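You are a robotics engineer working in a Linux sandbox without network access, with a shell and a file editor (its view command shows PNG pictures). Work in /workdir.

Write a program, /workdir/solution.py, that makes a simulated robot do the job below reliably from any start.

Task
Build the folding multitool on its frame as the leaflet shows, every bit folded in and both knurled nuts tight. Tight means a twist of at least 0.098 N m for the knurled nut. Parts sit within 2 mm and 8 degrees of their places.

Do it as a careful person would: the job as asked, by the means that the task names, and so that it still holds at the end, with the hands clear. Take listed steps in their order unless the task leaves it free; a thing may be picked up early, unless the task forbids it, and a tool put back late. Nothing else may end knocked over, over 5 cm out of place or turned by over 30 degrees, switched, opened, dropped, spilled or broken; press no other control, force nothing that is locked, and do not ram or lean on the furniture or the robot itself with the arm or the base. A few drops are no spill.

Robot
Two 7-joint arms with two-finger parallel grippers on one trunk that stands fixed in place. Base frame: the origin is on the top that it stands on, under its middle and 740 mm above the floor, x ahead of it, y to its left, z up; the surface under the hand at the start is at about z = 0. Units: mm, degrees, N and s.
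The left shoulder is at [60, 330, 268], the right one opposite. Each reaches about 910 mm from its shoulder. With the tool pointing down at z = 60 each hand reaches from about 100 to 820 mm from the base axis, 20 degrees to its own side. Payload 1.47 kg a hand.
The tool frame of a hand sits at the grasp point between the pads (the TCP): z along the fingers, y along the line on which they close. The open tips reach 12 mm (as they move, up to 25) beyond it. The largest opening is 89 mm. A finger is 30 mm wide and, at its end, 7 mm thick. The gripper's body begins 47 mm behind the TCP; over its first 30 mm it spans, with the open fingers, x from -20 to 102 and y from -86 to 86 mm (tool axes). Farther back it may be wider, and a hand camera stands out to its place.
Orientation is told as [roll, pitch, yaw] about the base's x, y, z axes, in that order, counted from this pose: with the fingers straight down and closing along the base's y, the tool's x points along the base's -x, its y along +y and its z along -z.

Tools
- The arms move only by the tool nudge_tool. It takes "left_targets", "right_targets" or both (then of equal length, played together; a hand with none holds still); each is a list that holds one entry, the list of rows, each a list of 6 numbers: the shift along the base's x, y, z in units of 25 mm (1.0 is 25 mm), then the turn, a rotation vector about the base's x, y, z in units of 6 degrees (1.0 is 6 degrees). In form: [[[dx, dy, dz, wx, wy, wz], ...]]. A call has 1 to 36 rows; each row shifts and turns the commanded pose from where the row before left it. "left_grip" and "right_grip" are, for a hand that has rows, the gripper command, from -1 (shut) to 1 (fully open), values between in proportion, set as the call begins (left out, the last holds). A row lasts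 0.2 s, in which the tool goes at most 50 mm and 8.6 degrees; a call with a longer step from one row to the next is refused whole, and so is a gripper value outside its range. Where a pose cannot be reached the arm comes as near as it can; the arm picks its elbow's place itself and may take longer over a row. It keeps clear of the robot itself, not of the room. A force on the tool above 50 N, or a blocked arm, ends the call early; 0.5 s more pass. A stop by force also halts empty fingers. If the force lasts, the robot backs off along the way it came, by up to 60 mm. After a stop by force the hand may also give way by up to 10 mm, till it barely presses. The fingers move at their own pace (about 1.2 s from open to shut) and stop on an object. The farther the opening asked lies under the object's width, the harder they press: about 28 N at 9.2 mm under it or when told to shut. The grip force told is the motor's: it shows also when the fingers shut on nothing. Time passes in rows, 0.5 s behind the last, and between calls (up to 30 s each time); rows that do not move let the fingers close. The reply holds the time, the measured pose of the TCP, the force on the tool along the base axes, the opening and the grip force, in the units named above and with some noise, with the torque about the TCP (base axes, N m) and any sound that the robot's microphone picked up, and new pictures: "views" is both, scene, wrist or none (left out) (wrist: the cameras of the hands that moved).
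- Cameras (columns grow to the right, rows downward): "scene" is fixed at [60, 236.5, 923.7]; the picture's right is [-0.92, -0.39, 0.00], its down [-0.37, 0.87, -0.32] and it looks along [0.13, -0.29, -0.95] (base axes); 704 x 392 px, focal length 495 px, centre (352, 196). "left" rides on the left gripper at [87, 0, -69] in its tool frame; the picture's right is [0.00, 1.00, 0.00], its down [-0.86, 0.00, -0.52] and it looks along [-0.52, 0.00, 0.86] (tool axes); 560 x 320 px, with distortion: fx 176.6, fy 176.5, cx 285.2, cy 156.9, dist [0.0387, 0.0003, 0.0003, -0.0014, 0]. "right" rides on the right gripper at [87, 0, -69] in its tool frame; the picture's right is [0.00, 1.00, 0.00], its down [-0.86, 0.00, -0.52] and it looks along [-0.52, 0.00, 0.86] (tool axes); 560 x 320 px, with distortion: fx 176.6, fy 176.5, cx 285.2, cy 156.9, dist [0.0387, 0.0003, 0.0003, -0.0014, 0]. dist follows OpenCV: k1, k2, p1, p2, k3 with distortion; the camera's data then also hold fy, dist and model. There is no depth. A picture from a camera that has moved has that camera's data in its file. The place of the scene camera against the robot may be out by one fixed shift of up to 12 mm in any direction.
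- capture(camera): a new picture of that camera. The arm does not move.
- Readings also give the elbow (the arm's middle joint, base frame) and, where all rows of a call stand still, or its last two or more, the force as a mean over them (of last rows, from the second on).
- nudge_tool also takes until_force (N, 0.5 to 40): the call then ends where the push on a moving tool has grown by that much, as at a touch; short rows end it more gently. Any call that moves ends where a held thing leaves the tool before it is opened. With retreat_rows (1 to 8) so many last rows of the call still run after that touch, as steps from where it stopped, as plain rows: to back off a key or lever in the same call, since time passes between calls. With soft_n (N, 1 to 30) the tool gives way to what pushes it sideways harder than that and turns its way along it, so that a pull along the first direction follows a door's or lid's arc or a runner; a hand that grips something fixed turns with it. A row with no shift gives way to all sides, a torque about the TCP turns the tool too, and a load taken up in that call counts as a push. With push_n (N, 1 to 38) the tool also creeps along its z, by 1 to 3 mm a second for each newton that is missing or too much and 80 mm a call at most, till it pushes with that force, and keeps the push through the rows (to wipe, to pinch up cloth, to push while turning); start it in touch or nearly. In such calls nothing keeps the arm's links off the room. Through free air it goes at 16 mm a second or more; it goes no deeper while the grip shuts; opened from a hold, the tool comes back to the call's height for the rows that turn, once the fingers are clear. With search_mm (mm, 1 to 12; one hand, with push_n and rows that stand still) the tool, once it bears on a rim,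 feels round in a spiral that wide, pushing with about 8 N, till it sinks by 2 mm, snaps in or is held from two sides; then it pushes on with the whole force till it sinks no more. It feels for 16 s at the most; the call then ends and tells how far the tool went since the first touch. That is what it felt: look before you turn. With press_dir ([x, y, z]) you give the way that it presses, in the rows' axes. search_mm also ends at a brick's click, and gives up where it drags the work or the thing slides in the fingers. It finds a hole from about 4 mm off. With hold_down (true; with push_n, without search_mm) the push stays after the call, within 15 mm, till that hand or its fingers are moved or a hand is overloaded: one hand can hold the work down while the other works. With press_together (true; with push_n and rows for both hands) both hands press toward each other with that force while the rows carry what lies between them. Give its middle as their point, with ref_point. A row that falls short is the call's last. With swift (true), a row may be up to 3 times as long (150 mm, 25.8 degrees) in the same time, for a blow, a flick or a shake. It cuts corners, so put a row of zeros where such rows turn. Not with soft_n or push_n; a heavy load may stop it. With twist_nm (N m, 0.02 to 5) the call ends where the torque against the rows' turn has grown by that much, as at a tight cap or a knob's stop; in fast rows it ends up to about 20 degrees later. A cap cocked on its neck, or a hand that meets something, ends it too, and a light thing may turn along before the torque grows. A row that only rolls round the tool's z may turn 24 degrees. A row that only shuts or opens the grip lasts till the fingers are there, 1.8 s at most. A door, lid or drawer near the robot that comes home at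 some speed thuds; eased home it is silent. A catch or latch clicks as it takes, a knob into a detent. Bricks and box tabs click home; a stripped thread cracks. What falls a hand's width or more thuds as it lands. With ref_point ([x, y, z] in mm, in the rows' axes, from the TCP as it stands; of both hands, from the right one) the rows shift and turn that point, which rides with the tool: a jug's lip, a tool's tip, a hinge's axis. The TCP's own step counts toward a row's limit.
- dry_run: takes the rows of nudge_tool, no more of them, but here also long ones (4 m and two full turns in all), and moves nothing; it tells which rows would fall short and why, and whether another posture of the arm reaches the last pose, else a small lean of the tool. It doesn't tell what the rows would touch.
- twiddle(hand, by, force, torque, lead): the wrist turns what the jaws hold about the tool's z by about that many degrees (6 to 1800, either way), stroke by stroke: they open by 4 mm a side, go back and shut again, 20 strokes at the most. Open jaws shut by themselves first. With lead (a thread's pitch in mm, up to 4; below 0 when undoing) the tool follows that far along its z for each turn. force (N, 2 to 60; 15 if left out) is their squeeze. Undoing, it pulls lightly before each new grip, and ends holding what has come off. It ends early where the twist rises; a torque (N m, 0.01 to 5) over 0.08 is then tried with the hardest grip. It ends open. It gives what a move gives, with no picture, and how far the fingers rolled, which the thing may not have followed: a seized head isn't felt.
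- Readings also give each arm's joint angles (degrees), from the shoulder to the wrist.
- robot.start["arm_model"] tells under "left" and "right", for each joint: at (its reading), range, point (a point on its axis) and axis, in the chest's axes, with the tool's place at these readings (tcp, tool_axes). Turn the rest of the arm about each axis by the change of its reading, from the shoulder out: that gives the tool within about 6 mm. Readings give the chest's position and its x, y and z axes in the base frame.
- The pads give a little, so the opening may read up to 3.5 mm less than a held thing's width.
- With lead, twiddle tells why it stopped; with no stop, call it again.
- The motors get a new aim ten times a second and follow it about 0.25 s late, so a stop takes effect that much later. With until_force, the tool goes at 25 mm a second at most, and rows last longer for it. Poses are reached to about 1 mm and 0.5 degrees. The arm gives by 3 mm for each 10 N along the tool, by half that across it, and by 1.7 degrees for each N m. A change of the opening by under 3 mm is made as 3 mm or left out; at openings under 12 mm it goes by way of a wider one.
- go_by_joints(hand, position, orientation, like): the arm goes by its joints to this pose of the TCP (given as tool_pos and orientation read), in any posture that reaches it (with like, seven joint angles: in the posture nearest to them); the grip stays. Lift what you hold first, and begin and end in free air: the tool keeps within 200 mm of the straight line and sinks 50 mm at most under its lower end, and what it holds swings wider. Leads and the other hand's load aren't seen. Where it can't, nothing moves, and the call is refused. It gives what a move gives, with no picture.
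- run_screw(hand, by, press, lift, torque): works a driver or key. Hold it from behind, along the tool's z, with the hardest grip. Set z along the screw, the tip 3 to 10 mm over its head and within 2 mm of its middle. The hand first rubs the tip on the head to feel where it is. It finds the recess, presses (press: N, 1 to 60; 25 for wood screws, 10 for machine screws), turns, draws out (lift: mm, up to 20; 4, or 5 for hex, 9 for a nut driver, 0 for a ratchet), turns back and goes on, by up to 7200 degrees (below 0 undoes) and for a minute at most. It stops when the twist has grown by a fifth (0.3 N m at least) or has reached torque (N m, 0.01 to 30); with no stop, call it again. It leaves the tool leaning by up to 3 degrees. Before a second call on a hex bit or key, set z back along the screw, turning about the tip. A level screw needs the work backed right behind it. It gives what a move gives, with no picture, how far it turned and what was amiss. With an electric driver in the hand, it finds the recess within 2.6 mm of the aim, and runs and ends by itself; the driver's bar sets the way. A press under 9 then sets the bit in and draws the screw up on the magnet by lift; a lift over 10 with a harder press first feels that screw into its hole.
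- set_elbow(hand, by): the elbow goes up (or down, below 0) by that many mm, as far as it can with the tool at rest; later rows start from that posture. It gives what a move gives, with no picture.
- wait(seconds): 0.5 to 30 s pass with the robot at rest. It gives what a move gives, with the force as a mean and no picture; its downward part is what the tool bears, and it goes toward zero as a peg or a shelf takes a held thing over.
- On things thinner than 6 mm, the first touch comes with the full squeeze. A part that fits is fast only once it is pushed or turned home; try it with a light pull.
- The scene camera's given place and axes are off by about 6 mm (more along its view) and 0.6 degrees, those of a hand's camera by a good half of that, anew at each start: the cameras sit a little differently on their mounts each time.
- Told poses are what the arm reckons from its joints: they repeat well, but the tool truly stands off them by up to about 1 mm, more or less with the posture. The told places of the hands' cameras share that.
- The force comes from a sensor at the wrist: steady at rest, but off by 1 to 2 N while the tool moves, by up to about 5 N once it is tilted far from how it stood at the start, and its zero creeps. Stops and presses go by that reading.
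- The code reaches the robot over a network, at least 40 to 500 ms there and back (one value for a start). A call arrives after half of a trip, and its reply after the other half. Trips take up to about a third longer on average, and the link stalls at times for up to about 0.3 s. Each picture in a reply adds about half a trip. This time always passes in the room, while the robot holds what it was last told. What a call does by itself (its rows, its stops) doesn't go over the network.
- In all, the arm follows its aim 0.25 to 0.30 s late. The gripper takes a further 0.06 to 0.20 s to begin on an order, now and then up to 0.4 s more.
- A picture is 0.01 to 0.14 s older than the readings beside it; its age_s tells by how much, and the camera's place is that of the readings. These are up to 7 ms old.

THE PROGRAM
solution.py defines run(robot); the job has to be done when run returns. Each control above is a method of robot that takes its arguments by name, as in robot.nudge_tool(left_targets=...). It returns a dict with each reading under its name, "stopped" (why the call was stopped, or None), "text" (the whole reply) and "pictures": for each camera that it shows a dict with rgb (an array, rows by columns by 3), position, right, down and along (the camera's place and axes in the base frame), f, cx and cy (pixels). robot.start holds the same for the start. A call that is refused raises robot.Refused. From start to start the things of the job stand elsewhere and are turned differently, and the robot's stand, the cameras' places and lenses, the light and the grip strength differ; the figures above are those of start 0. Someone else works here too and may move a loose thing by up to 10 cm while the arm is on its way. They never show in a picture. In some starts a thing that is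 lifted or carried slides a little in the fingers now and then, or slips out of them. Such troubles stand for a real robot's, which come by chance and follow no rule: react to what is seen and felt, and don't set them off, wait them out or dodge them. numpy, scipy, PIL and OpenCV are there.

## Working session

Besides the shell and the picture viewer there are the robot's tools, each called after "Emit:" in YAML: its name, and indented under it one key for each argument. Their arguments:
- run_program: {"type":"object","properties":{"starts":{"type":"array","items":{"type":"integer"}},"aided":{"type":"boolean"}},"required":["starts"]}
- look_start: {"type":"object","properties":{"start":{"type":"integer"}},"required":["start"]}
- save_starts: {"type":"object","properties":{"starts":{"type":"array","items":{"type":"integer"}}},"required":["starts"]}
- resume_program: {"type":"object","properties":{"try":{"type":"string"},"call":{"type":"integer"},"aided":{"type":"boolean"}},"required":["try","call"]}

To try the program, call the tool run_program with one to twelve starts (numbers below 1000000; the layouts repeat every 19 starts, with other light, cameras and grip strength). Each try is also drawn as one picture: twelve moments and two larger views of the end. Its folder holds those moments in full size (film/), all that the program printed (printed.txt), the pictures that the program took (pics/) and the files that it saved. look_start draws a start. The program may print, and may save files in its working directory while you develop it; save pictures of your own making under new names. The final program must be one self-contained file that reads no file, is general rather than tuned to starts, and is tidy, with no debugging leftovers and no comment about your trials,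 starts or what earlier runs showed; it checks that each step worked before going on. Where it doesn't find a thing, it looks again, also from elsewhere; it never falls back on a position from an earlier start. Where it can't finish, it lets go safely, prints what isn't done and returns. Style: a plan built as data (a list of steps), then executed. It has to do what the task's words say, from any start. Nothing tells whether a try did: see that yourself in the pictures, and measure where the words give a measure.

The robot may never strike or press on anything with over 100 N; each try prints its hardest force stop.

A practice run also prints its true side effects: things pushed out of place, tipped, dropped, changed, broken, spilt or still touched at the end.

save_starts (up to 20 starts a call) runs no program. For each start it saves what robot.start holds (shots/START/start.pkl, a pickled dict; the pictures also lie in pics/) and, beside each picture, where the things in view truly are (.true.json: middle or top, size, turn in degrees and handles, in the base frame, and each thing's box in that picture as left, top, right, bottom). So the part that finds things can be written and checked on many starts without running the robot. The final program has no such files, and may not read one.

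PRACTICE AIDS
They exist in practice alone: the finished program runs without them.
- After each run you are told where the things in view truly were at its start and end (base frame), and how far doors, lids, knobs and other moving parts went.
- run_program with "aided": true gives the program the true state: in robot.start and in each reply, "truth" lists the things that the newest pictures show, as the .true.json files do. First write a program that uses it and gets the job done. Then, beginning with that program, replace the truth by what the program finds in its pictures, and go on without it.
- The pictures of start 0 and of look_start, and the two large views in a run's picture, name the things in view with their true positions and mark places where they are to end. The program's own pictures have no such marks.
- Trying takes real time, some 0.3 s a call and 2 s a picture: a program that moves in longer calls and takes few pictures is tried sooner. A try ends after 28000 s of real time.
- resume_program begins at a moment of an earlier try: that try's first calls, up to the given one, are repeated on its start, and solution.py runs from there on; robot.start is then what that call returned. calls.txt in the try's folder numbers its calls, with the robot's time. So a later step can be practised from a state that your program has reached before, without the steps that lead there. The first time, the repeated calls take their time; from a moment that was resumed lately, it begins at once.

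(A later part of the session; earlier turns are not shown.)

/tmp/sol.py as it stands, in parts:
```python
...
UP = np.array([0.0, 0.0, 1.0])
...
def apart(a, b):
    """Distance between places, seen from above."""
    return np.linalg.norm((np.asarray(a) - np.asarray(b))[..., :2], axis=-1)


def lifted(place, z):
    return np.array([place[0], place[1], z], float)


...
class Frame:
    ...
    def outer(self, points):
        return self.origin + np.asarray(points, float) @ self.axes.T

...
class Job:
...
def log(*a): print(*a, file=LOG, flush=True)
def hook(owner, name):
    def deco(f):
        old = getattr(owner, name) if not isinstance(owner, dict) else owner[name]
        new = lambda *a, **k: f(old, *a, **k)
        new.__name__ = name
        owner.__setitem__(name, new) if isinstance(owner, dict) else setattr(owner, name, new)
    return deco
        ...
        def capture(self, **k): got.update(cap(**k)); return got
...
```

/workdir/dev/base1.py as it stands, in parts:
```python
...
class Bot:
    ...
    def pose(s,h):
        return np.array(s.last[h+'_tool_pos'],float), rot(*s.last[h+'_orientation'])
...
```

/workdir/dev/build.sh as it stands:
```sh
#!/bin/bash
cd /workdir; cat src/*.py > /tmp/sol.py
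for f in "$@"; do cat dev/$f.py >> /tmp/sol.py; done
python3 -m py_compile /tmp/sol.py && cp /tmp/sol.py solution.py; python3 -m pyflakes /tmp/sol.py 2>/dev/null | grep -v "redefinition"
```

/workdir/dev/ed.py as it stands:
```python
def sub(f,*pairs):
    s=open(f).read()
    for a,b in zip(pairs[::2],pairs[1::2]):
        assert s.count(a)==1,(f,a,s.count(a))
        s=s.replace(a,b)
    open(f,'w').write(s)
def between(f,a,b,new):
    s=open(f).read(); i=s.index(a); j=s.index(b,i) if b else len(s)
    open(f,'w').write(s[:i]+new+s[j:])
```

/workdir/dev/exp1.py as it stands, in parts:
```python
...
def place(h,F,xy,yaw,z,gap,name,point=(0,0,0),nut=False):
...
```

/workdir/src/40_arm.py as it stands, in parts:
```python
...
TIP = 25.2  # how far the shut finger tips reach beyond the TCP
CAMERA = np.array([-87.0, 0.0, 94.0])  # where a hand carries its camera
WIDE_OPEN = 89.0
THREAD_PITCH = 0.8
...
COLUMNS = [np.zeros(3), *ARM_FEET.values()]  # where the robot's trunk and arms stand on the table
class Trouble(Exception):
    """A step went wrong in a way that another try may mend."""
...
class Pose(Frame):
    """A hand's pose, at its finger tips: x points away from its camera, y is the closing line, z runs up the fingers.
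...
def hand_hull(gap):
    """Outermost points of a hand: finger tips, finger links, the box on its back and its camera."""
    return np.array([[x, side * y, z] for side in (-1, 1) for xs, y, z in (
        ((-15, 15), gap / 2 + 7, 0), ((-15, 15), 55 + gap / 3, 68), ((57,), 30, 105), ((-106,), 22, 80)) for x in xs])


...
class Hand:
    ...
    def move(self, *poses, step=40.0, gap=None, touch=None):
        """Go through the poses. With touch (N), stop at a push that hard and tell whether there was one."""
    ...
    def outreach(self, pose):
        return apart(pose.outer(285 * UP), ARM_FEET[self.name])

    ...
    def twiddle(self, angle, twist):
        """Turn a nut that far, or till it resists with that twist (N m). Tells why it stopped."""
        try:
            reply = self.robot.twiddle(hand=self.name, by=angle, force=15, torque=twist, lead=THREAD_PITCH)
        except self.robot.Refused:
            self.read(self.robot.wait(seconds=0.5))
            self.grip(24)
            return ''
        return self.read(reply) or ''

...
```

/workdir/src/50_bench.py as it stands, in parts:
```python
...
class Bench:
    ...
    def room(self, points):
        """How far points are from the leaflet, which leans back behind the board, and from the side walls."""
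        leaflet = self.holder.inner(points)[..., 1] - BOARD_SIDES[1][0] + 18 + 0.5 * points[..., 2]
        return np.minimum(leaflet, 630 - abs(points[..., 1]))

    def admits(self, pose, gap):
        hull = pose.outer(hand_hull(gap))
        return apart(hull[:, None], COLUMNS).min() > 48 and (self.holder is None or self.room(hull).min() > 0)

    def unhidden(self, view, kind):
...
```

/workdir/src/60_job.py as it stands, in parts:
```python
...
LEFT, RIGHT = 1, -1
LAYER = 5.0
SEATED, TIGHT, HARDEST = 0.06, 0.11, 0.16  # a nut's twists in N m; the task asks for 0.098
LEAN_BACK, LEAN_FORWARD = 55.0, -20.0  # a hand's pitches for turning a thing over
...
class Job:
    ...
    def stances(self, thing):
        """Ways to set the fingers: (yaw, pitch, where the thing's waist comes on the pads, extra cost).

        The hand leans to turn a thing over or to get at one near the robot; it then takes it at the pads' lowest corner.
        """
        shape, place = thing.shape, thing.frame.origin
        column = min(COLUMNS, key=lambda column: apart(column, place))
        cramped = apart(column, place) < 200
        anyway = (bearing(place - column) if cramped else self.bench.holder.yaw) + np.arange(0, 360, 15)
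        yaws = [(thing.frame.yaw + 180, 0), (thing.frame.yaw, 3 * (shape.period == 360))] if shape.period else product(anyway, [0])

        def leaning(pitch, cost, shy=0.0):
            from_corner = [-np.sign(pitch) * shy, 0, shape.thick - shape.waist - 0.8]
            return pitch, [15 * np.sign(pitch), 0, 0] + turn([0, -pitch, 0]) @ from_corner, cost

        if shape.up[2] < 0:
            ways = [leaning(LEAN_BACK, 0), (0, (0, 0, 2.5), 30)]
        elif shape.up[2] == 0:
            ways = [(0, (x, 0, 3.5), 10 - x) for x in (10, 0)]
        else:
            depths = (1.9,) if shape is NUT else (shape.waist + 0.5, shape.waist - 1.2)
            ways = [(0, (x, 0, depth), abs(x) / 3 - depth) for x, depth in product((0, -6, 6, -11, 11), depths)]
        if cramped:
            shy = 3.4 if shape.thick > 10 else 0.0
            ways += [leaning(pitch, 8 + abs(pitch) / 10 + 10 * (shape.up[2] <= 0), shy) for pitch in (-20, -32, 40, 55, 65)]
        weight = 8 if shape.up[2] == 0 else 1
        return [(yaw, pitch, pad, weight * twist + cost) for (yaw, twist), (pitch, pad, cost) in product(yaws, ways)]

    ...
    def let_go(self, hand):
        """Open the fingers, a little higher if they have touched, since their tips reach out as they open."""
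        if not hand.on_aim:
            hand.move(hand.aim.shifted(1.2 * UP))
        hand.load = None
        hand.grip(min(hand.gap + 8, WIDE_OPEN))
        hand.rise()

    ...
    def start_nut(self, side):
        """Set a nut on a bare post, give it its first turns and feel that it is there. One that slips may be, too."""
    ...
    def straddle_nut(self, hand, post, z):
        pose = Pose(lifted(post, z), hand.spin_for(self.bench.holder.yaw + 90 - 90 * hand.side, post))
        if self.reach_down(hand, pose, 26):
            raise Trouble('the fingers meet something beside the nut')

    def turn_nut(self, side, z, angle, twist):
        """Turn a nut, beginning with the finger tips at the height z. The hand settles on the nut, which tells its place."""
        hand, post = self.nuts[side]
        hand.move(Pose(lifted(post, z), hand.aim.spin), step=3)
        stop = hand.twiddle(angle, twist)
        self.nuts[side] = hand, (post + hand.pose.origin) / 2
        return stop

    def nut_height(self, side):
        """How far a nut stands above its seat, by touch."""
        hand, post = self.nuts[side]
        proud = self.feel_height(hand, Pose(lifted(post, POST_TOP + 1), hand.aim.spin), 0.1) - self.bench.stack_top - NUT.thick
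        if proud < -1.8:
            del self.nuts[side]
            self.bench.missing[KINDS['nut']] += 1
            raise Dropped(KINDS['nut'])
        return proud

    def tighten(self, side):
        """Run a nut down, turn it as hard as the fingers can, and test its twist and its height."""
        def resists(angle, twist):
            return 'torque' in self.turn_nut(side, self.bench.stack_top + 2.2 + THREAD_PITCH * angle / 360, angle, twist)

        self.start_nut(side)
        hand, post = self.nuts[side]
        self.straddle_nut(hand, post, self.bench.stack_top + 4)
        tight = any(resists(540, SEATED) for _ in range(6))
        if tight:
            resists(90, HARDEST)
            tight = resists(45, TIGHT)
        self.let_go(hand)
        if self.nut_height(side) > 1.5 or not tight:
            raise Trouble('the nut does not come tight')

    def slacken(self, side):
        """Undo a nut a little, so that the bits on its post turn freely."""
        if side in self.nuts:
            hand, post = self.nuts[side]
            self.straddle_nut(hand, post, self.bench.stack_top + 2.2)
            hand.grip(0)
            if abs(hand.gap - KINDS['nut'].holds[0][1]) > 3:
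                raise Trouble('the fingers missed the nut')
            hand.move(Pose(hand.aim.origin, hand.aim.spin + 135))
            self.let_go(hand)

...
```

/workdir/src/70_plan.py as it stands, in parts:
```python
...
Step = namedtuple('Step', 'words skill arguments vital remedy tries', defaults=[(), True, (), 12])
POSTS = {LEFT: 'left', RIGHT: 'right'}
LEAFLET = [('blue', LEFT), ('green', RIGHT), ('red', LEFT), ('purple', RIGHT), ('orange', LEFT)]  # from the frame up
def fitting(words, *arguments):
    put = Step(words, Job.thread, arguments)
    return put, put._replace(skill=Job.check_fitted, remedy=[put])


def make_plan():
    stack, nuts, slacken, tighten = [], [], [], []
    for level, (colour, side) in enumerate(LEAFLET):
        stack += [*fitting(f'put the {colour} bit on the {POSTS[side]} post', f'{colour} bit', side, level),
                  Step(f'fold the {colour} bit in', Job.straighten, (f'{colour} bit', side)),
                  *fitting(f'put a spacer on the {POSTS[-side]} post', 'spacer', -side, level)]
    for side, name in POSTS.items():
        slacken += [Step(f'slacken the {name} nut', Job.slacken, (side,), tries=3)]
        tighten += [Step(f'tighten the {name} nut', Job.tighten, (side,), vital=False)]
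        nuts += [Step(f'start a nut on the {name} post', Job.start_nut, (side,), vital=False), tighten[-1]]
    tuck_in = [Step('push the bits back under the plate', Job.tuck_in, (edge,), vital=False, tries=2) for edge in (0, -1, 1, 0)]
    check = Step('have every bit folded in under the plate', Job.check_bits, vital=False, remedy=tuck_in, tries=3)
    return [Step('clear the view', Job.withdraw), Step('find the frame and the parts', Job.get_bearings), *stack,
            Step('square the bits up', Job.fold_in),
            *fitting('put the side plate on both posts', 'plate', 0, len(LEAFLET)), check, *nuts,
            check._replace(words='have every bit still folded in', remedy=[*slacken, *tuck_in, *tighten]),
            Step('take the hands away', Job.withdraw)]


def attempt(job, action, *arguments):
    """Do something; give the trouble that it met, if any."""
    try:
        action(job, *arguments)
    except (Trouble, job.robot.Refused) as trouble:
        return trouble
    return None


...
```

```bash
cd /workdir && cat dev/ed.py && python3 - <<'E'
import sys; sys.path.insert(0,'dev')
from ed import *
sub('src/40_arm.py',
 "CAMERA = np.array([-87.0, 0.0, 94.0])", "WRIST = 285.0  # how far the wrist lies behind them\nCAMERA = np.array([-87.0, 0.0, 94.0])",
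 "((-106,), 22, 80)", "((-112,), 28, 74)",
 "pose.outer(285 * UP)", "pose.outer(WRIST * UP)",
 "by=angle, force=15, torque=twist", "by=angle, force=min(250 * twist, 15), torque=twist")
sub('src/50_bench.py',
 """        hull = pose.outer(hand_hull(gap))
        return apart(hull[:, None], COLUMNS).min() > 48 and (self.holder is None or self.room(hull).min() > 0)
""",
 """        \"\"\"Whether a hand and its wrist keep clear of the robot's columns, the leaflet and the walls.\"\"\"
        hull = pose.outer(hand_hull(gap))
        roomy = self.holder is None or (self.room(hull).min() > 0 and self.room(pose.outer(WRIST * UP)) > 45)
        return roomy and apart(hull[:, None], COLUMNS).min() > 48
""")
sub('src/60_job.py',
 "SEATED, TIGHT, HARDEST = 0.06, 0.11, 0.16", "SNUG, SEATED, TIGHT, HARDEST = 0.03, 0.06, 0.11, 0.16",
 """        def leaning(pitch, cost, shy=0.0):
            from_corner = [-np.sign(pitch) * shy, 0, shape.thick - shape.waist - 0.8]
""",
 """        def leaning(pitch, cost, shy=0.0, under=-0.8):
            from_corner = [-np.sign(pitch) * shy, 0, shape.thick - shape.waist + under]
""",
 """            shy = 3.4 if shape.thick > 10 else 0.0
            ways += [leaning(pitch, 8 + abs(pitch) / 10 + 10 * (shape.up[2] <= 0), shy) for pitch in (-20, -32, 40, 55, 65)]
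""",
 """            corner = (3.4, -0.8) if shape.thick > 10 else (0.0, 1.2)
            ways += [leaning(pitch, 8 + abs(pitch) / 10 + 10 * (shape.up[2] <= 0), *corner) for pitch in (-20, -32, 40, 55, 65)]
""")
between('src/60_job.py', "    def turn_nut(self", "    def nut_height(", '''    def resists(self, side, angle, twist):
        """Turn a nut that far, unless it resists with that twist. The hand settles on the nut, which tells its place."""
        hand, post = self.nuts[side]
        hand.move(Pose(lifted(post, self.bench.stack_top + 2.2 + THREAD_PITCH * angle / 360), hand.aim.spin), step=3)
        stop = hand.twiddle(angle, twist)
        self.nuts[side] = hand, (post + hand.pose.origin) / 2
        return 'torque' in stop

''')
between('src/60_job.py', "    def tighten(self", "    def slacken(", '''    def screw_down(self, side, tight):
        """Run a nut down to its seat and test its height. One that is to be tight is turned hard, and its twist tested."""
        self.start_nut(side)
        hand, post = self.nuts[side]
        self.straddle_nut(hand, post, self.bench.stack_top + 4)
        firm = any(self.resists(side, 540, SEATED if tight else SNUG) for _ in range(6))
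        if firm and tight:
            self.resists(side, 90, HARDEST)
            firm = self.resists(side, 45, TIGHT)
        self.let_go(hand)
        if self.nut_height(side) > 1.5 or not firm:
            raise Trouble('the nut does not come tight')

''')
between('src/70_plan.py', "def make_plan():", "def attempt(", '''def make_plan():
    stack = []
    for level, (colour, side) in enumerate(LEAFLET):
        stack += [*fitting(f'put the {colour} bit on the {POSTS[side]} post', f'{colour} bit', side, level),
                  Step(f'fold the {colour} bit in', Job.straighten, (f'{colour} bit', side)),
                  *fitting(f'put a spacer on the {POSTS[-side]} post', 'spacer', -side, level)]
    # Turning a nut hard jolts the frame, so the bits on the other post are clamped first.
    nuts = [Step('run a nut down the left post', Job.screw_down, (LEFT, False), vital=False),
            Step('tighten a nut on the right post', Job.screw_down, (RIGHT, True), vital=False),
            Step('tighten the nut on the left post', Job.screw_down, (LEFT, True), vital=False)]
    slacken = [Step(f'slacken the {name} nut', Job.slacken, (side,), tries=3) for side, name in POSTS.items()]
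    tuck_in = [Step('push the bits back under the plate', Job.tuck_in, (edge,), vital=False, tries=2) for edge in (0, -1, 1, 0)]
    check = Step('have every bit folded in under the plate', Job.check_bits, vital=False, remedy=tuck_in, tries=3)
    return [Step('clear the view', Job.withdraw), Step('find the frame and the parts', Job.get_bearings), *stack,
            Step('square the bits up', Job.fold_in),
            *fitting('put the side plate on both posts', 'plate', 0, len(LEAFLET)), check, *nuts,
            check._replace(words='have every bit still folded in', remedy=[*slacken, *tuck_in, *nuts]),
            Step('take the hands away', Job.withdraw)]


''')
E
grep -n "def resists" -B3 -A42 src/60_job.py | head -70; dev/build.sh debug exp20 && echo built
```

```text
def sub(f,*pairs):
    s=open(f).read()
    for a,b in zip(pairs[::2],pairs[1::2]):
        assert s.count(a)==1,(f,a,s.count(a))
        s=s.replace(a,b)
    open(f,'w').write(s)
def between(f,a,b,new):
    s=open(f).read(); i=s.index(a); j=s.index(b,i) if b else len(s)
    open(f,'w').write(s[:i]+new+s[j:])
561-        if self.reach_down(hand, pose, 26):
562-            raise Trouble('the fingers meet something beside the nut')
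563-
564:    def resists(self, side, angle, twist):
565-        """Turn a nut that far, unless it resists with that twist. The hand settles on the nut, which tells its place."""
566-        hand, post = self.nuts[side]
567-        hand.move(Pose(lifted(post, self.bench.stack_top + 2.2 + THREAD_PITCH * angle / 360), hand.aim.spin), step=3)
568-        stop = hand.twiddle(angle, twist)
569-        self.nuts[side] = hand, (post + hand.pose.origin) / 2
570-        return 'torque' in stop
571-
572-    def nut_height(self, side):
573-        """How far a nut stands above its seat, by touch."""
574-        hand, post = self.nuts[side]
575-        proud = self.feel_height(hand, Pose(lifted(post, POST_TOP + 1), hand.aim.spin), 0.1) - self.bench.stack_top - NUT.thick
576-        if proud < -1.8:
577-            del self.nuts[side]
578-            self.bench.missing[KINDS['nut']] += 1
579-            raise Dropped(KINDS['nut'])
580-        return proud
581-
582-    def screw_down(self, side, tight):
583-        """Run a nut down to its seat and test its height. One that is to be tight is turned hard, and its twist tested."""
584-        self.start_nut(side)
585-        hand, post = self.nuts[side]
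586-        self.straddle_nut(hand, post, self.bench.stack_top + 4)
587-        firm = any(self.resists(side, 540, SEATED if tight else SNUG) for _ in range(6))
588-        if firm and tight:
589-            self.resists(side, 90, HARDEST)
590-            firm = self.resists(side, 45, TIGHT)
591-        self.let_go(hand)
592-        if self.nut_height(side) > 1.5 or not firm:
593-            raise Trouble('the nut does not come tight')
594-
595-    def slacken(self, side):
596-        """Undo a nut a little, so that the bits on its post turn freely."""
597-        if side in self.nuts:
598-            hand, post = self.nuts[side]
599-            self.straddle_nut(hand, post, self.bench.stack_top + 2.2)
600-            hand.grip(0)
601-            if abs(hand.gap - KINDS['nut'].holds[0][1]) > 3:
602-                raise Trouble('the fingers missed the nut')
603-            hand.move(Pose(hand.aim.origin, hand.aim.spin + 135))
604-            self.let_go(hand)
605-
606-    def check_bits(self):
```

```bash
cd /workdir && python3 - <<'E'
import sys; sys.path.insert(0,'dev')
from ed import *
sub('src/70_plan.py', """    nuts = [Step('run a nut down the left post', Job.screw_down, (LEFT, False), vital=False),
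            Step('tighten a nut on the right post', Job.screw_down, (RIGHT, True), vital=False),
            Step('tighten the nut on the left post', Job.screw_down, (LEFT, True), vital=False)]
""", """    nuts = [Step('start a nut on the left post', Job.start_nut, (LEFT,), vital=False),
            Step('run the left nut down', Job.screw_down, (LEFT, False), vital=False),
            Step('start a nut on the right post', Job.start_nut, (RIGHT,), vital=False),
            Step('tighten the right nut', Job.screw_down, (RIGHT, True), vital=False),
            Step('tighten the left nut', Job.screw_down, (LEFT, True), vital=False)]
""")
E
cat > dev/exp21.py <<'E'


def stack_truth(robot, name):
    T = robot.capture(camera=name).get('truth', [])
    def one(t):
        return '%s%d' % (t['name'][0] if 'bit' in t['name'] else t['name'].split()[-1][0].upper(), round((t['yaw'] + 180) % 180 - 90))
    bits = sorted((t for t in T if 'bit' in t['name']), key=lambda t: t['centre'][2])
    rest = [t for t in T if 'frame' in t['name'] or 'plate' in t['name']]
    nuts = [t for t in T if 'nut' in t['name'] and t['centre'][2] > 50]
    return ' '.join(one(t) for t in bits) + ' | ' + ' '.join(one(t) for t in rest) + ' | ' + ' '.join('%d@%d' % (t['yaw'], t['centre'][2]) for t in nuts)
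@hook(Hand, 'twiddle')
def _(old, h, *a):
    r = old(h, *a); log('STACK', a, stack_truth(h.robot, h.name), '|', r[:60]); return r
def hard_tests(job, side, n):
    hand, post = job.nuts[side]
    job.straddle_nut(hand, post, job.bench.stack_top + 4)
    log('STACK0', stack_truth(hand.robot, hand.name))
    for i in range(n): job.resists(side, *((90, HARDEST), (45, TIGHT))[i % 2])
    job.let_go(hand)
@hook(globals(), 'make_plan')
def _(old):
    P = old(); i = [s.words for s in P].index('run the left nut down')
    X = lambda side, n: Step('hard', hard_tests, (side, n), vital=False, tries=1)
    return [*P[:i + 1], X(LEFT, 8), Step('slacken', Job.slacken, (LEFT,), vital=False), P[i], *P[i + 1:i + 3], X(RIGHT, 6), *P[i + 3:]]
E
dev/build.sh debug exp21 && echo built
```

```text
(no output)
```

Emit:
run_program:
  starts: [144,139,142,150,137,148,135,143,39,145,147,149]
  aided: true

```text
start 144: the program ran to its end; ended at 1867 s after 1060 calls; force stops 0; side effects: none; picture: runs/061_start144/film.png
truly, at the start (base frame, mm): blue hex bit middle [305.0, 214.0, 24.0], turned -90.0 degrees; brass spacer middle [195.0, -115.0, 24.0], turned -90.0 degrees; green star bit middle [250.0, 113.0, 24.0], turned -90.0 degrees; brass spacer middle [195.0, -160.0, 24.0], turned -90.0 degrees; red hex bit middle [195.0, 213.0, 24.0], turned -90.0 degrees; brass spacer middle [195.0, -205.0, 24.0], turned -90.0 degrees; purple cross bit middle [360.0, 114.0, 24.0], turned -90.0 degrees; brass spacer middle [243.0, -115.0, 24.0], turned -90.0 degrees; orange hex bit middle [250.0, 213.0, 24.0], turned -90.0 degrees; brass spacer middle [243.0, -160.0, 24.0], turned -90.0 degrees; black side plate middle [355.0, -165.0, 23.0], turned -90.0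 degrees; knurled nut middle [150.0, -332.0, 5.0], turned 1.0 degrees; knurled nut middle [236.0, -86.0, 14.0], turned -76.0 degrees; multitool leaflet middle [559.0, -20.0, 133.0], turned -89.0 degrees; multitool frame middle [260.0, -5.0, 45.0], turned -90.0 degrees; multitool job board middle [285.0, -5.0, 14.0], turned -90.0 degrees
truly, at the end (base frame, mm): purple cross bit middle [260.0, -16.0, 47.0], turned 91.0 degrees; orange hex bit middle [260.0, 5.0, 52.0], turned -90.0 degrees; black side plate middle [260.0, -5.0, 57.0], turned -89.0 degrees; knurled nut middle [260.0, -42.0, 64.0], turned -91.0 degrees; knurled nut middle [260.0, 32.0, 64.0], turned -84.0 degrees; multitool frame middle [260.0, -5.0, 45.0], turned -89.0 degrees; multitool leaflet middle [559.0, -20.0, 133.0], turned -89.0 degrees; multitool job board middle [285.0, -5.0, 14.0], turned -90.0 degrees
The multitool is built, with every bit folded in and both nuts tight.

start 139: the program ran to its end; ended at 1857 s after 1098 calls; force stops 0; side effects: none; picture: runs/061_start139/film.png
truly, at the start (base frame, mm): blue hex bit middle [355.0, 214.0, 24.0], turned -90.0 degrees; brass spacer middle [245.0, -115.0, 24.0], turned -90.0 degrees; green star bit middle [300.0, 114.0, 24.0], turned -90.0 degrees; brass spacer middle [245.0, -160.0, 24.0], turned -90.0 degrees; red hex bit middle [245.0, 213.0, 24.0], turned -90.0 degrees; brass spacer middle [245.0, -205.0, 24.0], turned -90.0 degrees; purple cross bit middle [410.0, 114.0, 24.0], turned -90.0 degrees; brass spacer middle [293.0, -115.0, 24.0], turned -90.0 degrees; orange hex bit middle [300.0, 214.0, 24.0], turned -90.0 degrees; brass spacer middle [293.0, -160.0, 24.0], turned -90.0 degrees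; black side plate middle [405.0, -165.0, 23.0], turned -90.0 degrees; knurled nut middle [231.0, 42.0, 14.0], turned 29.0 degrees; knurled nut middle [178.0, -268.0, 5.0], turned 71.0 degrees; multitool frame middle [310.0, -5.0, 45.0], turned -90.0 degrees; multitool job board middle [335.0, -5.0, 14.0], turned -90.0 degrees; multitool leaflet middle [601.0, -35.0, 133.0], turned -89.0 degrees
truly, at the end (base frame, mm): blue hex bit middle [310.0, 5.0, 32.0], turned -90.0 degrees; green star bit middle [311.0, -16.0, 37.0], turned 89.0 degrees; red hex bit middle [310.0, 5.0, 42.0], turned -90.0 degrees; brass spacer middle [311.0, -42.0, 52.0], turned -87.0 degrees; purple cross bit middle [311.0, -15.0, 47.0], turned 89.0 degrees; brass spacer middle [311.0, -42.0, 32.0], turned -90.0 degrees; brass spacer middle [311.0, -42.0, 42.0], turned -91.0 degrees; black side plate middle [311.0, -5.0, 57.0], turned -90.0 degrees; knurled nut middle [310.0, 32.0, 64.0], turned -11.0 degrees; knurled nut middle [311.0, -42.0, 64.0], turned -52.0 degrees; multitool frame middle [310.0, -5.0, 45.0], turned -89.0 degrees; multitool job board middle [335.0, -5.0, 14.0], turned -90.0 degrees
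The multitool is built, with every bit folded in and both nuts tight.

start 142: the program ran to its end; ended at 1959 s after 1049 calls; force stops 0; side effects: none; picture: runs/061_start142/film.png
truly, at the start (base frame, mm): blue hex bit middle [305.0, 163.0, 24.0], turned -90.0 degrees; green star bit middle [250.0, 63.0, 24.0], turned -90.0 degrees; red hex bit middle [195.0, 163.0, 24.0], turned -90.0 degrees; purple cross bit middle [360.0, 63.0, 24.0], turned -90.0 degrees; brass spacer middle [243.0, -165.0, 24.0], turned -90.0 degrees; orange hex bit middle [250.0, 163.0, 24.0], turned -90.0 degrees; brass spacer middle [243.0, -210.0, 24.0], turned -90.0 degrees; black side plate middle [355.0, -215.0, 23.0], turned -90.0 degrees; knurled nut middle [8.0, -117.0, 5.0], turned 162.0 degrees; multitool leaflet middle [545.0, -35.0, 133.0], turned -89.0 degrees; multitool frame middle [260.0, -55.0, 45.0], turned -90.0 degrees; multitool job board middle [285.0, -55.0, 14.0], turned -90.0 degrees
truly, at the end (base frame, mm): black side plate middle [261.0, -55.0, 57.0], turned -90.0 degrees; knurled nut middle [260.0, -18.0, 64.0], turned -62.0 degrees; knurled nut middle [261.0, -92.0, 64.0], turned 168.0 degrees; multitool frame middle [260.0, -55.0, 45.0], turned -90.0 degrees; multitool job board middle [285.0, -55.0, 14.0], turned -90.0 degrees; multitool leaflet middle [545.0, -35.0, 133.0], turned -89.0 degrees
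put a spacer on the right post: the spacer does not go onto the post
The multitool is built, with every bit folded in and both nuts tight.

start 150: the program ran to its end; ended at 1861 s after 1138 calls; force stops 0; side effects: none; picture: runs/061_start150/film.png
truly, at the start (base frame, mm): blue hex bit middle [305.0, 164.0, 24.0], turned -90.0 degrees; brass spacer middle [195.0, -165.0, 24.0], turned -90.0 degrees; green star bit middle [250.0, 63.0, 24.0], turned -90.0 degrees; brass spacer middle [195.0, -210.0, 24.0], turned -90.0 degrees; red hex bit middle [195.0, 163.0, 24.0], turned -90.0 degrees; brass spacer middle [195.0, -255.0, 24.0], turned -90.0 degrees; purple cross bit middle [360.0, 64.0, 24.0], turned -90.0 degrees; brass spacer middle [243.0, -165.0, 24.0], turned -90.0 degrees; orange hex bit middle [250.0, 163.0, 24.0], turned -90.0 degrees; brass spacer middle [243.0, -210.0, 24.0], turned -90.0 degrees; black side plate middle [355.0, -215.0, 23.0], turned -90.0 degrees; knurled nut middle [25.0, -199.0, 5.0], turned -126.0 degrees; knurled nut middle [261.0, -237.0, 14.0], turned 61.0 degrees; multitool leaflet middle [548.0, -44.0, 133.0], turned -89.0 degrees; multitool frame middle [260.0, -55.0, 45.0], turned -90.0 degrees; multitool job board middle [285.0, -55.0, 14.0], turned -90.0 degrees
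truly, at the end (base frame, mm): blue hex bit middle [260.0, -45.0, 32.0], turned -89.0 degrees; green star bit middle [261.0, -66.0, 37.0], turned 90.0 degrees; purple cross bit middle [261.0, -66.0, 47.0], turned 90.0 degrees; orange hex bit middle [260.0, -45.0, 52.0], turned -90.0 degrees; black side plate middle [261.0, -55.0, 57.0], turned -89.0 degrees; knurled nut middle [261.0, -92.0, 64.0], turned 162.0 degrees; knurled nut middle [260.0, -18.0, 64.0], turned 55.0 degrees; multitool frame middle [260.0, -55.0, 45.0], turned -89.0 degrees; multitool job board middle [285.0, -55.0, 14.0], turned -90.0 degrees; multitool leaflet middle [548.0, -44.0, 133.0], turned -89.0 degrees
run the left nut down: the nut does not come tight
The multitool is built, with every bit folded in and both nuts tight.

start 137: the program ran to its end; ended at 2350 s after 1173 calls; force stops 0; side effects: none; picture: runs/061_start137/film.png
truly, at the start (base frame, mm): blue hex bit middle [355.0, 164.0, 24.0], turned -90.0 degrees; brass spacer middle [245.0, -165.0, 24.0], turned -90.0 degrees; green star bit middle [300.0, 64.0, 24.0], turned -90.0 degrees; brass spacer middle [245.0, -210.0, 24.0], turned -90.0 degrees; red hex bit middle [245.0, 163.0, 24.0], turned -90.0 degrees; brass spacer middle [245.0, -255.0, 24.0], turned -90.0 degrees; purple cross bit middle [410.0, 64.0, 24.0], turned -90.0 degrees; brass spacer middle [293.0, -165.0, 24.0], turned -90.0 degrees; orange hex bit middle [300.0, 164.0, 24.0], turned -90.0 degrees; brass spacer middle [293.0, -210.0, 24.0], turned -90.0 degrees; black side plate middle [405.0, -215.0, 23.0], turned -90.0 degrees; knurled nut middle [176.0, 40.0, 5.0], turned -53.0 degrees; knurled nut middle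 [432.0, -294.0, 14.0], turned 58.0 degrees; multitool frame middle [310.0, -55.0, 45.0], turned -90.0 degrees; multitool job board middle [335.0, -55.0, 14.0], turned -90.0 degrees; multitool leaflet middle [589.0, -85.0, 133.0], turned -89.0 degrees
truly, at the end (base frame, mm): blue hex bit middle [310.0, -45.0, 31.0], turned -90.0 degrees; brass spacer middle [310.0, -18.0, 37.0], turned -90.0 degrees; green star bit middle [311.0, -66.0, 37.0], turned 89.0 degrees; brass spacer middle [310.0, -18.0, 47.0], turned -88.0 degrees; red hex bit middle [310.0, -45.0, 42.0], turned -89.0 degrees; brass spacer middle [311.0, -93.0, 51.0], turned -104.0 degrees; purple cross bit middle [311.0, -66.0, 46.0], turned 90.0 degrees; brass spacer middle [310.0, -111.0, 31.0], turned 105.0 degrees; orange hex bit middle [311.0, -45.0, 52.0], turned -89.0 degrees; brass spacer middle [311.0, -92.0, 41.0], turned -90.0 degrees; black side plate middle [310.0, -56.0, 56.0], turned -89.0 degrees; knurled nut middle [310.0, -18.0, 64.0], turned -101.0 degrees; knurled nut middle [311.0, -92.0, 63.0], turned 153.0 degrees; multitool frame middle [310.0, -55.0, 45.0], turned -89.0 degrees; multitool job board middle [335.0, -55.0, 14.0], turned -90.0 degrees; multitool leaflet middle [589.0, -85.0, 133.0], turned -89.0 degrees
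The multitool is built, with every bit folded in and both nuts tight.

start 148: the program ran to its end; ended at 2349 s after 1259 calls; force stops 0; side effects: none; picture: runs/061_start148/film.png
truly, at the start (base frame, mm): blue hex bit middle [305.0, 264.0, 24.0], turned -90.0 degrees; brass spacer middle [195.0, -65.0, 24.0], turned -90.0 degrees; green star bit middle [250.0, 163.0, 24.0], turned -90.0 degrees; brass spacer middle [195.0, -110.0, 24.0], turned -90.0 degrees; red hex bit middle [195.0, 263.0, 24.0], turned -90.0 degrees; brass spacer middle [195.0, -155.0, 24.0], turned -90.0 degrees; purple cross bit middle [360.0, 164.0, 24.0], turned -90.0 degrees; brass spacer middle [243.0, -65.0, 24.0], turned -90.0 degrees; orange hex bit middle [250.0, 263.0, 24.0], turned -90.0 degrees; brass spacer middle [243.0, -110.0, 24.0], turned -90.0 degrees; black side plate middle [355.0, -115.0, 23.0], turned -90.0 degrees; knurled nut middle [371.0, -212.0, 14.0], turned 62.0 degrees; knurled nut middle [244.0, -311.0, 5.0], turned -40.0 degrees; multitool leaflet middle [547.0, 35.0, 133.0], turned -91.0 degrees; multitool frame middle [260.0, 45.0, 45.0], turned -90.0 degrees; multitool job board middle [285.0, 45.0, 14.0], turned -90.0 degrees
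truly, at the end (base frame, mm): blue hex bit middle [261.0, 55.0, 32.0], turned -89.0 degrees; black side plate middle [261.0, 45.0, 57.0], turned -90.0 degrees; knurled nut middle [261.0, 8.0, 64.0], turned 25.0 degrees; knurled nut middle [260.0, 82.0, 64.0], turned -49.0 degrees; multitool frame middle [260.0, 45.0, 45.0], turned -90.0 degrees; multitool job board middle [285.0, 45.0, 14.0], turned -90.0 degrees; multitool leaflet middle [547.0, 35.0, 133.0], turned -91.0 degrees
put the green bit on the right post: the green bit slipped out of the fingers
start a nut on the left post: the fingers missed the nut
start a nut on the left post: the nut is not where it was seen
start a nut on the right post: the nut slipped out of the fingers
The multitool is built, with every bit folded in and both nuts tight.

start 135: the program ran to its end; ended at 1760 s after 1003 calls; force stops 0; side effects: none; picture: runs/061_start135/film.png
truly, at the start (base frame, mm): blue hex bit middle [355.0, 264.0, 24.0], turned -90.0 degrees; brass spacer middle [245.0, -65.0, 24.0], turned -90.0 degrees; green star bit middle [300.0, 164.0, 24.0], turned -90.0 degrees; brass spacer middle [245.0, -110.0, 24.0], turned -90.0 degrees; red hex bit middle [245.0, 263.0, 24.0], turned -90.0 degrees; brass spacer middle [245.0, -155.0, 24.0], turned -90.0 degrees; purple cross bit middle [410.0, 164.0, 24.0], turned -90.0 degrees; brass spacer middle [293.0, -65.0, 24.0], turned -90.0 degrees; orange hex bit middle [300.0, 264.0, 24.0], turned -90.0 degrees; brass spacer middle [293.0, -110.0, 24.0], turned -90.0 degrees; black side plate middle [405.0, -115.0, 23.0], turned -90.0 degrees; knurled nut middle [461.0, 45.0, 14.0], turned -85.0 degrees; knurled nut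 middle [205.0, -31.0, 14.0], turned 86.0 degrees; multitool frame middle [310.0, 45.0, 45.0], turned -90.0 degrees; multitool leaflet middle [597.0, 56.0, 133.0], turned -90.0 degrees; multitool job board middle [335.0, 45.0, 14.0], turned -90.0 degrees
truly, at the end (base frame, mm): blue hex bit middle [310.0, 56.0, 32.0], turned -89.0 degrees; green star bit middle [310.0, 35.0, 37.0], turned 91.0 degrees; red hex bit middle [310.0, 56.0, 42.0], turned -89.0 degrees; purple cross bit middle [310.0, 35.0, 47.0], turned 91.0 degrees; orange hex bit middle [310.0, 56.0, 52.0], turned -89.0 degrees; knurled nut middle [311.0, 8.0, 64.0], turned -123.0 degrees; multitool frame middle [310.0, 45.0, 45.0], turned -89.0 degrees; multitool job board middle [335.0, 45.0, 14.0], turned -90.0 degrees; multitool leaflet middle [597.0, 56.0, 133.0], turned -90.0 degrees
The multitool is built, with every bit folded in and both nuts tight.

start 143: the program ran to its end; ended at 1602 s after 1259 calls; force stops 0; side effects: none; picture: runs/061_start143/film.png
truly, at the start (base frame, mm): blue hex bit middle [305.0, 313.0, 24.0], turned -90.0 degrees; green star bit middle [250.0, 213.0, 24.0], turned -90.0 degrees; purple cross bit middle [360.0, 213.0, 24.0], turned -90.0 degrees; brass spacer middle [243.0, -15.0, 24.0], turned -90.0 degrees; orange hex bit middle [250.0, 313.0, 24.0], turned -90.0 degrees; brass spacer middle [243.0, -60.0, 24.0], turned -90.0 degrees; black side plate middle [355.0, -65.0, 23.0], turned -90.0 degrees; knurled nut middle [415.0, -139.0, 14.0], turned 129.0 degrees; knurled nut middle [224.0, -145.0, 14.0], turned -23.0 degrees; multitool leaflet middle [538.0, 99.0, 133.0], turned -90.0 degrees; multitool frame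 middle [260.0, 95.0, 45.0], turned -90.0 degrees; multitool job board middle [285.0, 95.0, 14.0], turned -90.0 degrees
truly, at the end (base frame, mm): blue hex bit middle [261.0, 105.0, 32.0], turned -89.0 degrees; brass spacer middle [260.0, 132.0, 37.0], turned -83.0 degrees; green star bit middle [261.0, 84.0, 37.0], turned 88.0 degrees; brass spacer middle [195.0, -60.0, 24.0], turned -90.0 degrees; red hex bit middle [195.0, 313.0, 24.0], turned -90.0 degrees; brass spacer middle [195.0, -105.0, 24.0], turned -90.0 degrees; purple cross bit middle [360.0, 213.0, 24.0], turned -90.0 degrees; orange hex bit middle [250.0, 313.0, 24.0], turned -90.0 degrees; brass spacer middle [243.0, -60.0, 24.0], turned -90.0 degrees; black side plate middle [355.0, -65.0, 23.0], turned -90.0 degrees; knurled nut middle [415.0, -139.0, 14.0], turned 129.0 degrees; knurled nut middle [224.0, -145.0, 14.0], turned -23.0 degrees; multitool frame middle [260.0, 95.0, 45.0], turned -90.0 degrees; multitool job board middle [285.0, 95.0, 14.0], turned -90.0 degrees; multitool leaflet middle [538.0, 99.0, 133.0], turned -90.0 degrees
put the red bit on the left post: what was taken for the red bit does not lift
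put the red bit on the left post: the red bit lies out of reach
put the red bit on the left post: the red bit lies out of reach
put the red bit on the left post: the red bit lies out of reach
put the red bit on the left post: the red bit lies out of reach
put the red bit on the left post: the red bit lies out of reach
put the red bit on the left post: the red bit lies out of reach
put the red bit on the left post: the red bit lies out of reach
put the red bit on the left post: the red bit lies out of reach
put the red bit on the left post: the red bit lies out of reach
put the red bit on the left post: the red bit lies out of reach
put the red bit on the left post: the red bit lies out of reach
Not done: put the red bit on the left post; fold the red bit in; put a spacer on the right post; put the purple bit on the right post; fold the purple bit in; put a spacer on the left post; put the orange bit on the left post; fold the orange bit in; square the bits up; put the side plate on both posts; have every bit folded in under the plate; start a nut on the left post; run the left nut down; hard; slacken; start a nut on the right post; tighten the right nut; tighten the left nut; have every bit still folded in; take the hands away

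start 39: the program ran to its end; ended at 1939 s after 972 calls; force stops 0; side effects: none; picture: runs/061_start39/film.png
truly, at the start (base frame, mm): blue hex bit middle [355.0, 214.0, 24.0], turned -90.0 degrees; brass spacer middle [245.0, -115.0, 24.0], turned -90.0 degrees; green star bit middle [300.0, 114.0, 24.0], turned -90.0 degrees; brass spacer middle [245.0, -160.0, 24.0], turned -90.0 degrees; red hex bit middle [245.0, 213.0, 24.0], turned -90.0 degrees; brass spacer middle [245.0, -205.0, 24.0], turned -90.0 degrees; purple cross bit middle [410.0, 114.0, 24.0], turned -90.0 degrees; brass spacer middle [293.0, -115.0, 24.0], turned -90.0 degrees; orange hex bit middle [300.0, 214.0, 24.0], turned -90.0 degrees; brass spacer middle [293.0, -160.0, 24.0], turned -90.0 degrees; black side plate middle [405.0, -165.0, 23.0], turned -90.0 degrees; knurled nut middle [158.0, -186.0, 5.0], turned 37.0 degrees; knurled nut middle [436.0, -109.0, 14.0], turned -99.0 degrees; multitool leaflet middle [601.0, -13.0, 133.0], turned -92.0 degrees; multitool frame middle [310.0, -5.0, 45.0], turned -90.0 degrees; multitool job board middle [335.0, -5.0, 14.0], turned -90.0 degrees
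truly, at the end (base frame, mm): blue hex bit middle [310.0, 5.0, 32.0], turned -90.0 degrees; brass spacer middle [310.0, 32.0, 37.0], turned -90.0 degrees; green star bit middle [311.0, -16.0, 37.0], turned 90.0 degrees; brass spacer middle [310.0, 32.0, 47.0], turned -90.0 degrees; red hex bit middle [310.0, 5.0, 42.0], turned -90.0 degrees; brass spacer middle [311.0, -42.0, 52.0], turned -86.0 degrees; purple cross bit middle [311.0, -15.0, 47.0], turned 90.0 degrees; brass spacer middle [311.0, -42.0, 32.0], turned -90.0 degrees; orange hex bit middle [310.0, 5.0, 52.0], turned -90.0 degrees; brass spacer middle [311.0, -42.0, 42.0], turned -90.0 degrees; black side plate middle [311.0, -5.0, 57.0], turned -90.0 degrees; knurled nut middle [311.0, -42.0, 64.0], turned 19.0 degrees; knurled nut middle [310.0, 32.0, 64.0], turned -108.0 degrees; multitool frame middle [310.0, -5.0, 45.0], turned -89.0 degrees; multitool job board middle [335.0, -5.0, 14.0], turned -90.0 degrees
The multitool is built, with every bit folded in and both nuts tight.

start 145: the program ran to its end; ended at 1745 s after 998 calls; force stops 0; side effects: none; picture: runs/061_start145/film.png
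truly, at the start (base frame, mm): blue hex bit middle [305.0, 164.0, 24.0], turned -90.0 degrees; brass spacer middle [195.0, -165.0, 24.0], turned -90.0 degrees; green star bit middle [250.0, 63.0, 24.0], turned -90.0 degrees; brass spacer middle [195.0, -210.0, 24.0], turned -90.0 degrees; red hex bit middle [195.0, 163.0, 24.0], turned -90.0 degrees; brass spacer middle [195.0, -255.0, 24.0], turned -90.0 degrees; purple cross bit middle [360.0, 64.0, 24.0], turned -90.0 degrees; brass spacer middle [243.0, -165.0, 24.0], turned -90.0 degrees; orange hex bit middle [250.0, 163.0, 24.0], turned -90.0 degrees; brass spacer middle [243.0, -210.0, 24.0], turned -90.0 degrees; black side plate middle [355.0, -215.0, 23.0], turned -90.0 degrees; knurled nut middle [194.0, -226.0, 14.0], turned -97.0 degrees; knurled nut middle [299.0, -110.0, 14.0], turned 141.0 degrees; multitool leaflet middle [550.0, -55.0, 133.0], turned -92.0 degrees; multitool frame middle [260.0, -55.0, 45.0], turned -90.0 degrees; multitool job board middle [285.0, -55.0, 14.0], turned -90.0 degrees
truly, at the end (base frame, mm): blue hex bit middle [261.0, -45.0, 32.0], turned -89.0 degrees; brass spacer middle [260.0, -18.0, 37.0], turned -88.0 degrees; green star bit middle [262.0, -65.0, 37.0], turned 87.0 degrees; brass spacer middle [260.0, -18.0, 47.0], turned -82.0 degrees; red hex bit middle [261.0, -45.0, 42.0], turned -88.0 degrees; purple cross bit middle [262.0, -65.0, 47.0], turned 87.0 degrees; brass spacer middle [260.0, -92.0, 32.0], turned -93.0 degrees; orange hex bit middle [263.0, -45.0, 52.0], turned -84.0 degrees; brass spacer middle [260.0, -92.0, 42.0], turned -93.0 degrees; black side plate middle [261.0, -55.0, 57.0], turned -90.0 degrees; knurled nut middle [260.0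, -92.0, 64.0], turned -109.0 degrees; knurled nut middle [260.0, -18.0, 64.0], turned 43.0 degrees; multitool frame middle [260.0, -55.0, 45.0], turned -90.0 degrees; multitool job board middle [285.0, -55.0, 14.0], turned -90.0 degrees; multitool leaflet middle [550.0, -55.0, 133.0], turned -92.0 degrees
The multitool is built, with every bit folded in and both nuts tight.

start 147: the program ran to its end; ended at 1769 s after 1003 calls; force stops 0; side effects: none; picture: runs/061_start147/film.png
truly, at the start (base frame, mm): blue hex bit middle [305.0, 164.0, 24.0], turned -90.0 degrees; brass spacer middle [195.0, -165.0, 24.0], turned -90.0 degrees; green star bit middle [250.0, 63.0, 24.0], turned -90.0 degrees; red hex bit middle [195.0, 163.0, 24.0], turned -90.0 degrees; brass spacer middle [195.0, -255.0, 24.0], turned -90.0 degrees; purple cross bit middle [360.0, 64.0, 24.0], turned -90.0 degrees; brass spacer middle [243.0, -165.0, 24.0], turned -90.0 degrees; orange hex bit middle [250.0, 163.0, 24.0], turned -90.0 degrees; brass spacer middle [243.0, -210.0, 24.0], turned -90.0 degrees; black side plate middle [355.0, -215.0, 23.0], turned -90.0 degrees; knurled nut middle [293.0, -201.0, 14.0], turned 137.0 degrees; knurled nut middle [308.0, 23.0, 14.0], turned 18.0 degrees; multitool leaflet middle [546.0, -52.0, 133.0], turned -91.0 degrees; multitool frame middle [260.0, -55.0, 45.0], turned -90.0 degrees; multitool job board middle [285.0, -55.0, 14.0], turned -90.0 degrees
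truly, at the end (base frame, mm): blue hex bit middle [260.0, -45.0, 32.0], turned -90.0 degrees; orange hex bit middle [260.0, -45.0, 52.0], turned -90.0 degrees; black side plate middle [261.0, -55.0, 57.0], turned -90.0 degrees; knurled nut middle [261.0, -92.0, 64.0], turned 114.0 degrees; knurled nut middle [260.0, -18.0, 64.0], turned 6.0 degrees; multitool frame middle [260.0, -55.0, 45.0], turned -90.0 degrees; multitool job board middle [285.0, -55.0, 14.0], turned -90.0 degrees; multitool leaflet middle [546.0, -52.0, 133.0], turned -91.0 degrees
run the left nut down: the nut does not come tight
The multitool is built, with every bit folded in and both nuts tight.

start 149: the program ran to its end; ended at 1728 s after 1060 calls; force stops 0; side effects: none; picture: runs/061_start149/film.png
truly, at the start (base frame, mm): blue hex bit middle [355.0, 263.0, 24.0], turned -90.0 degrees; brass spacer middle [245.0, -65.0, 24.0], turned -90.0 degrees; green star bit middle [300.0, 163.0, 24.0], turned -90.0 degrees; brass spacer middle [245.0, -110.0, 24.0], turned -90.0 degrees; red hex bit middle [245.0, 263.0, 24.0], turned -90.0 degrees; brass spacer middle [245.0, -155.0, 24.0], turned -90.0 degrees; purple cross bit middle [410.0, 163.0, 24.0], turned -90.0 degrees; brass spacer middle [293.0, -65.0, 24.0], turned -90.0 degrees; orange hex bit middle [300.0, 263.0, 24.0], turned -90.0 degrees; brass spacer middle [293.0, -110.0, 24.0], turned -90.0 degrees; black side plate middle [405.0, -115.0, 23.0], turned -90.0 degrees; knurled nut middle [397.0, -27.0, 14.0], turned 85.0 degrees; knurled nut middle [412.0, 88.0, 14.0], turned -51.0 degrees; multitool leaflet middle [599.0, 68.0, 133.0], turned -87.0 degrees; multitool frame middle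 [310.0, 45.0, 45.0], turned -90.0 degrees; multitool job board middle [335.0, 45.0, 14.0], turned -90.0 degrees
truly, at the end (base frame, mm): blue hex bit middle [310.0, 55.0, 32.0], turned -90.0 degrees; green star bit middle [310.0, 35.0, 37.0], turned 91.0 degrees; black side plate middle [311.0, 45.0, 57.0], turned -90.0 degrees; knurled nut middle [311.0, 8.0, 64.0], turned 85.0 degrees; knurled nut middle [310.0, 82.0, 64.0], turned -61.0 degrees; multitool frame middle [310.0, 45.0, 45.0], turned -90.0 degrees; multitool job board middle [335.0, 45.0, 14.0], turned -90.0 degrees; multitool leaflet middle [599.0, 68.0, 133.0], turned -87.0 degrees
start a nut on the right post: the fingers missed the nut
start a nut on the right post: the nut is not where it was seen
The multitool is built, with every bit folded in and both nuts tight.
```

```bash
cd /workdir; for s in 144 139 142 150 137 148 135 39 145 147 149; do echo "--- $s"; grep "STACK\|^== \(hard\|slacken\|screw\|start_nut\)" runs/061_start$s/log.txt | python3 -c "
import sys,re
out=[];last=None
for l in sys.stdin:
    if l.startswith('=='): out.append('['+' '.join(l.split()[1:]).replace('screw_down','sd').replace('start_nut','st').replace('hard_tests','H')+']'); continue
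    m=re.match(r'STACK0? (\(.*?\))? ?(.*?) \|',l); bits=m.group(2).strip()
    tag={'(540, 0.06)':'s','(540, 0.03)':'g','(90, 0.16)':'H','(45, 0.11)':'t',None:'0'}[m.group(1)]+('!' if 'torque' in l else '')
    v=dict((x[0],int(x[1:])) for x in bits.split())
    ch=last is None or any(abs(v[k]-last.get(k,v[k]))>=2 for k in v)
    out.append(tag+('<'+bits+'>' if ch else '')); last={**(last or {}),**v}
print(' '.join(out), last)
"; done
```

```text
--- 144
[st 1] s<b-1 g0 r-1 p0 o-1> [sd 1 False] g g g! [H 1 8] 0 H! t! H! t! H! t! H! t! [slacken 1] [sd 1 False] g! [st -1] s [sd -1 True] s s s! H! t! [H -1 6] 0 H! t! H t! H! t! [sd 1 True] s! H! t! {'b': 0, 'g': 1, 'r': 0, 'p': 1, 'o': 0}
--- 139
[st 1] s<b0 g-2 r0 p-1 o0> [sd 1 False] g g g! [H 1 8] 0 H! t! H! t! H! t! H! t! [slacken 1] [sd 1 False] g! [st -1] s [sd -1 True] s s s s! H! t! [H -1 6] 0 H! t! H! t! H! t! [sd 1 True] s! H! t! {'b': 0, 'g': -1, 'r': 0, 'p': -1, 'o': 0}
--- 142
[st 1] s<b0 g-1 r0 p-1 o0> [sd 1 False] g g g! [H 1 8] 0 H! t! H! t! H! t! H! t! [slacken 1] [sd 1 False] g! [st -1] s [sd -1 True] s s s!<b1 g1 r1 p1 o0> H! t! [H -1 6] 0 H! t! H! t! H! t! [sd 1 True] s! H! t! {'b': 0, 'g': 0, 'r': 0, 'p': 1, 'o': 0}
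--- 150
[st 1] s<b0 g-1 r0 p-1 o0> [sd 1 False] g! [sd 1 False] g g g! [H 1 8] 0 H! t! H! t! H! t! H! t! [slacken 1] [sd 1 False] g! [st -1] s [sd -1 True] s s s! H t! [H -1 6] 0 H! t! H! t! H! t! [sd 1 True] s! H! t! {'b': 1, 'g': 0, 'r': 1, 'p': 0, 'o': 0}
--- 137
[st 1] s<b-1 g0 r0 p0 o-1> [sd 1 False] g g g! [H 1 8] 0 H! t! H! t! H! t! H! t! [slacken 1] [sd 1 False] g! [st -1] s [sd -1 True] s s s s!<b-1 g-1 r0 p-1 o1> H t! [H -1 6] 0 H t! H! t! H! t! [sd 1 True] s! H! t! {'b': 0, 'g': -1, 'r': 1, 'p': 0, 'o': 1}
--- 148
[st 1] [st 1] [st 1] s<b1 g0 r1 p0 o1> [sd 1 False] g g g! [H 1 8] 0 H t! H! t! H t! H! t! [slacken 1] [sd 1 False] g! [st -1] [st -1] s [sd -1 True] s s s! H! t! [H -1 6] 0 H! t! H! t! H t! [sd 1 True] s! H! t! {'b': 1, 'g': 1, 'r': 1, 'p': 1, 'o': 1}
--- 135
[st 1] s<b0 g0 r0 p0 o0> [sd 1 False] g g g! [H 1 8] 0 H t! H! t! H! t! H! t! [slacken 1] [sd 1 False] g! [st -1] s [sd -1 True] s s s! H! t! [H -1 6] 0 H! t! H! t! H t! [sd 1 True] s! H t! {'b': 1, 'g': 1, 'r': 1, 'p': 1, 'o': 1}
--- 39
[st 1] s<b-1 g0 r0 p0 o0> [sd 1 False] g g g! [H 1 8] 0 H t! H! t! H! t! H! t! [slacken 1] [sd 1 False] g! [st -1] s [sd -1 True] s s s! H! t! [H -1 6] 0 H! t! H t! H! t! [sd 1 True] s! H! t! {'b': 0, 'g': 0, 'r': 0, 'p': 0, 'o': 0}
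--- 145
[st 1] s<b1 g-3 r1 p-3 o4> [sd 1 False] g g g! [H 1 8] 0 H t! H! t! H! t! H t! [slacken 1] [sd 1 False] g! [st -1] s [sd -1 True] s s s! H! t! [H -1 6] 0 H! t! H t! H! t! [sd 1 True] s! H! t! {'b': 1, 'g': -3, 'r': 2, 'p': -3, 'o': 6}
--- 147
[st 1] s<b-1 g1 r-1 p1 o-1> [sd 1 False] g! [sd 1 False] g g g! [H 1 8] 0 H t! H! t! H! t! H! t! [slacken 1] [sd 1 False] g! [st -1] s [sd -1 True] s s s! H! t! [H -1 6] 0 H! t! H! t! H! t! [sd 1 True] s! H! t! {'b': 0, 'g': 1, 'r': 0, 'p': 2, 'o': 0}
--- 149
[st 1] s<b0 g0 r0 p0 o-1> [sd 1 False] g g g! [H 1 8] 0 H! t! H! t! H! t! H! t! [slacken 1] [sd 1 False] g! [st -1] [st -1] [st -1] s [sd -1 True] s s s! H! t! [H -1 6] 0 H! t! H! t! H t!<b0 g2 r1 p1 o1> [sd 1 True] s! H! t! {'b': 0, 'g': 1, 'r': 0, 'p': 0, 'o': 0}
```

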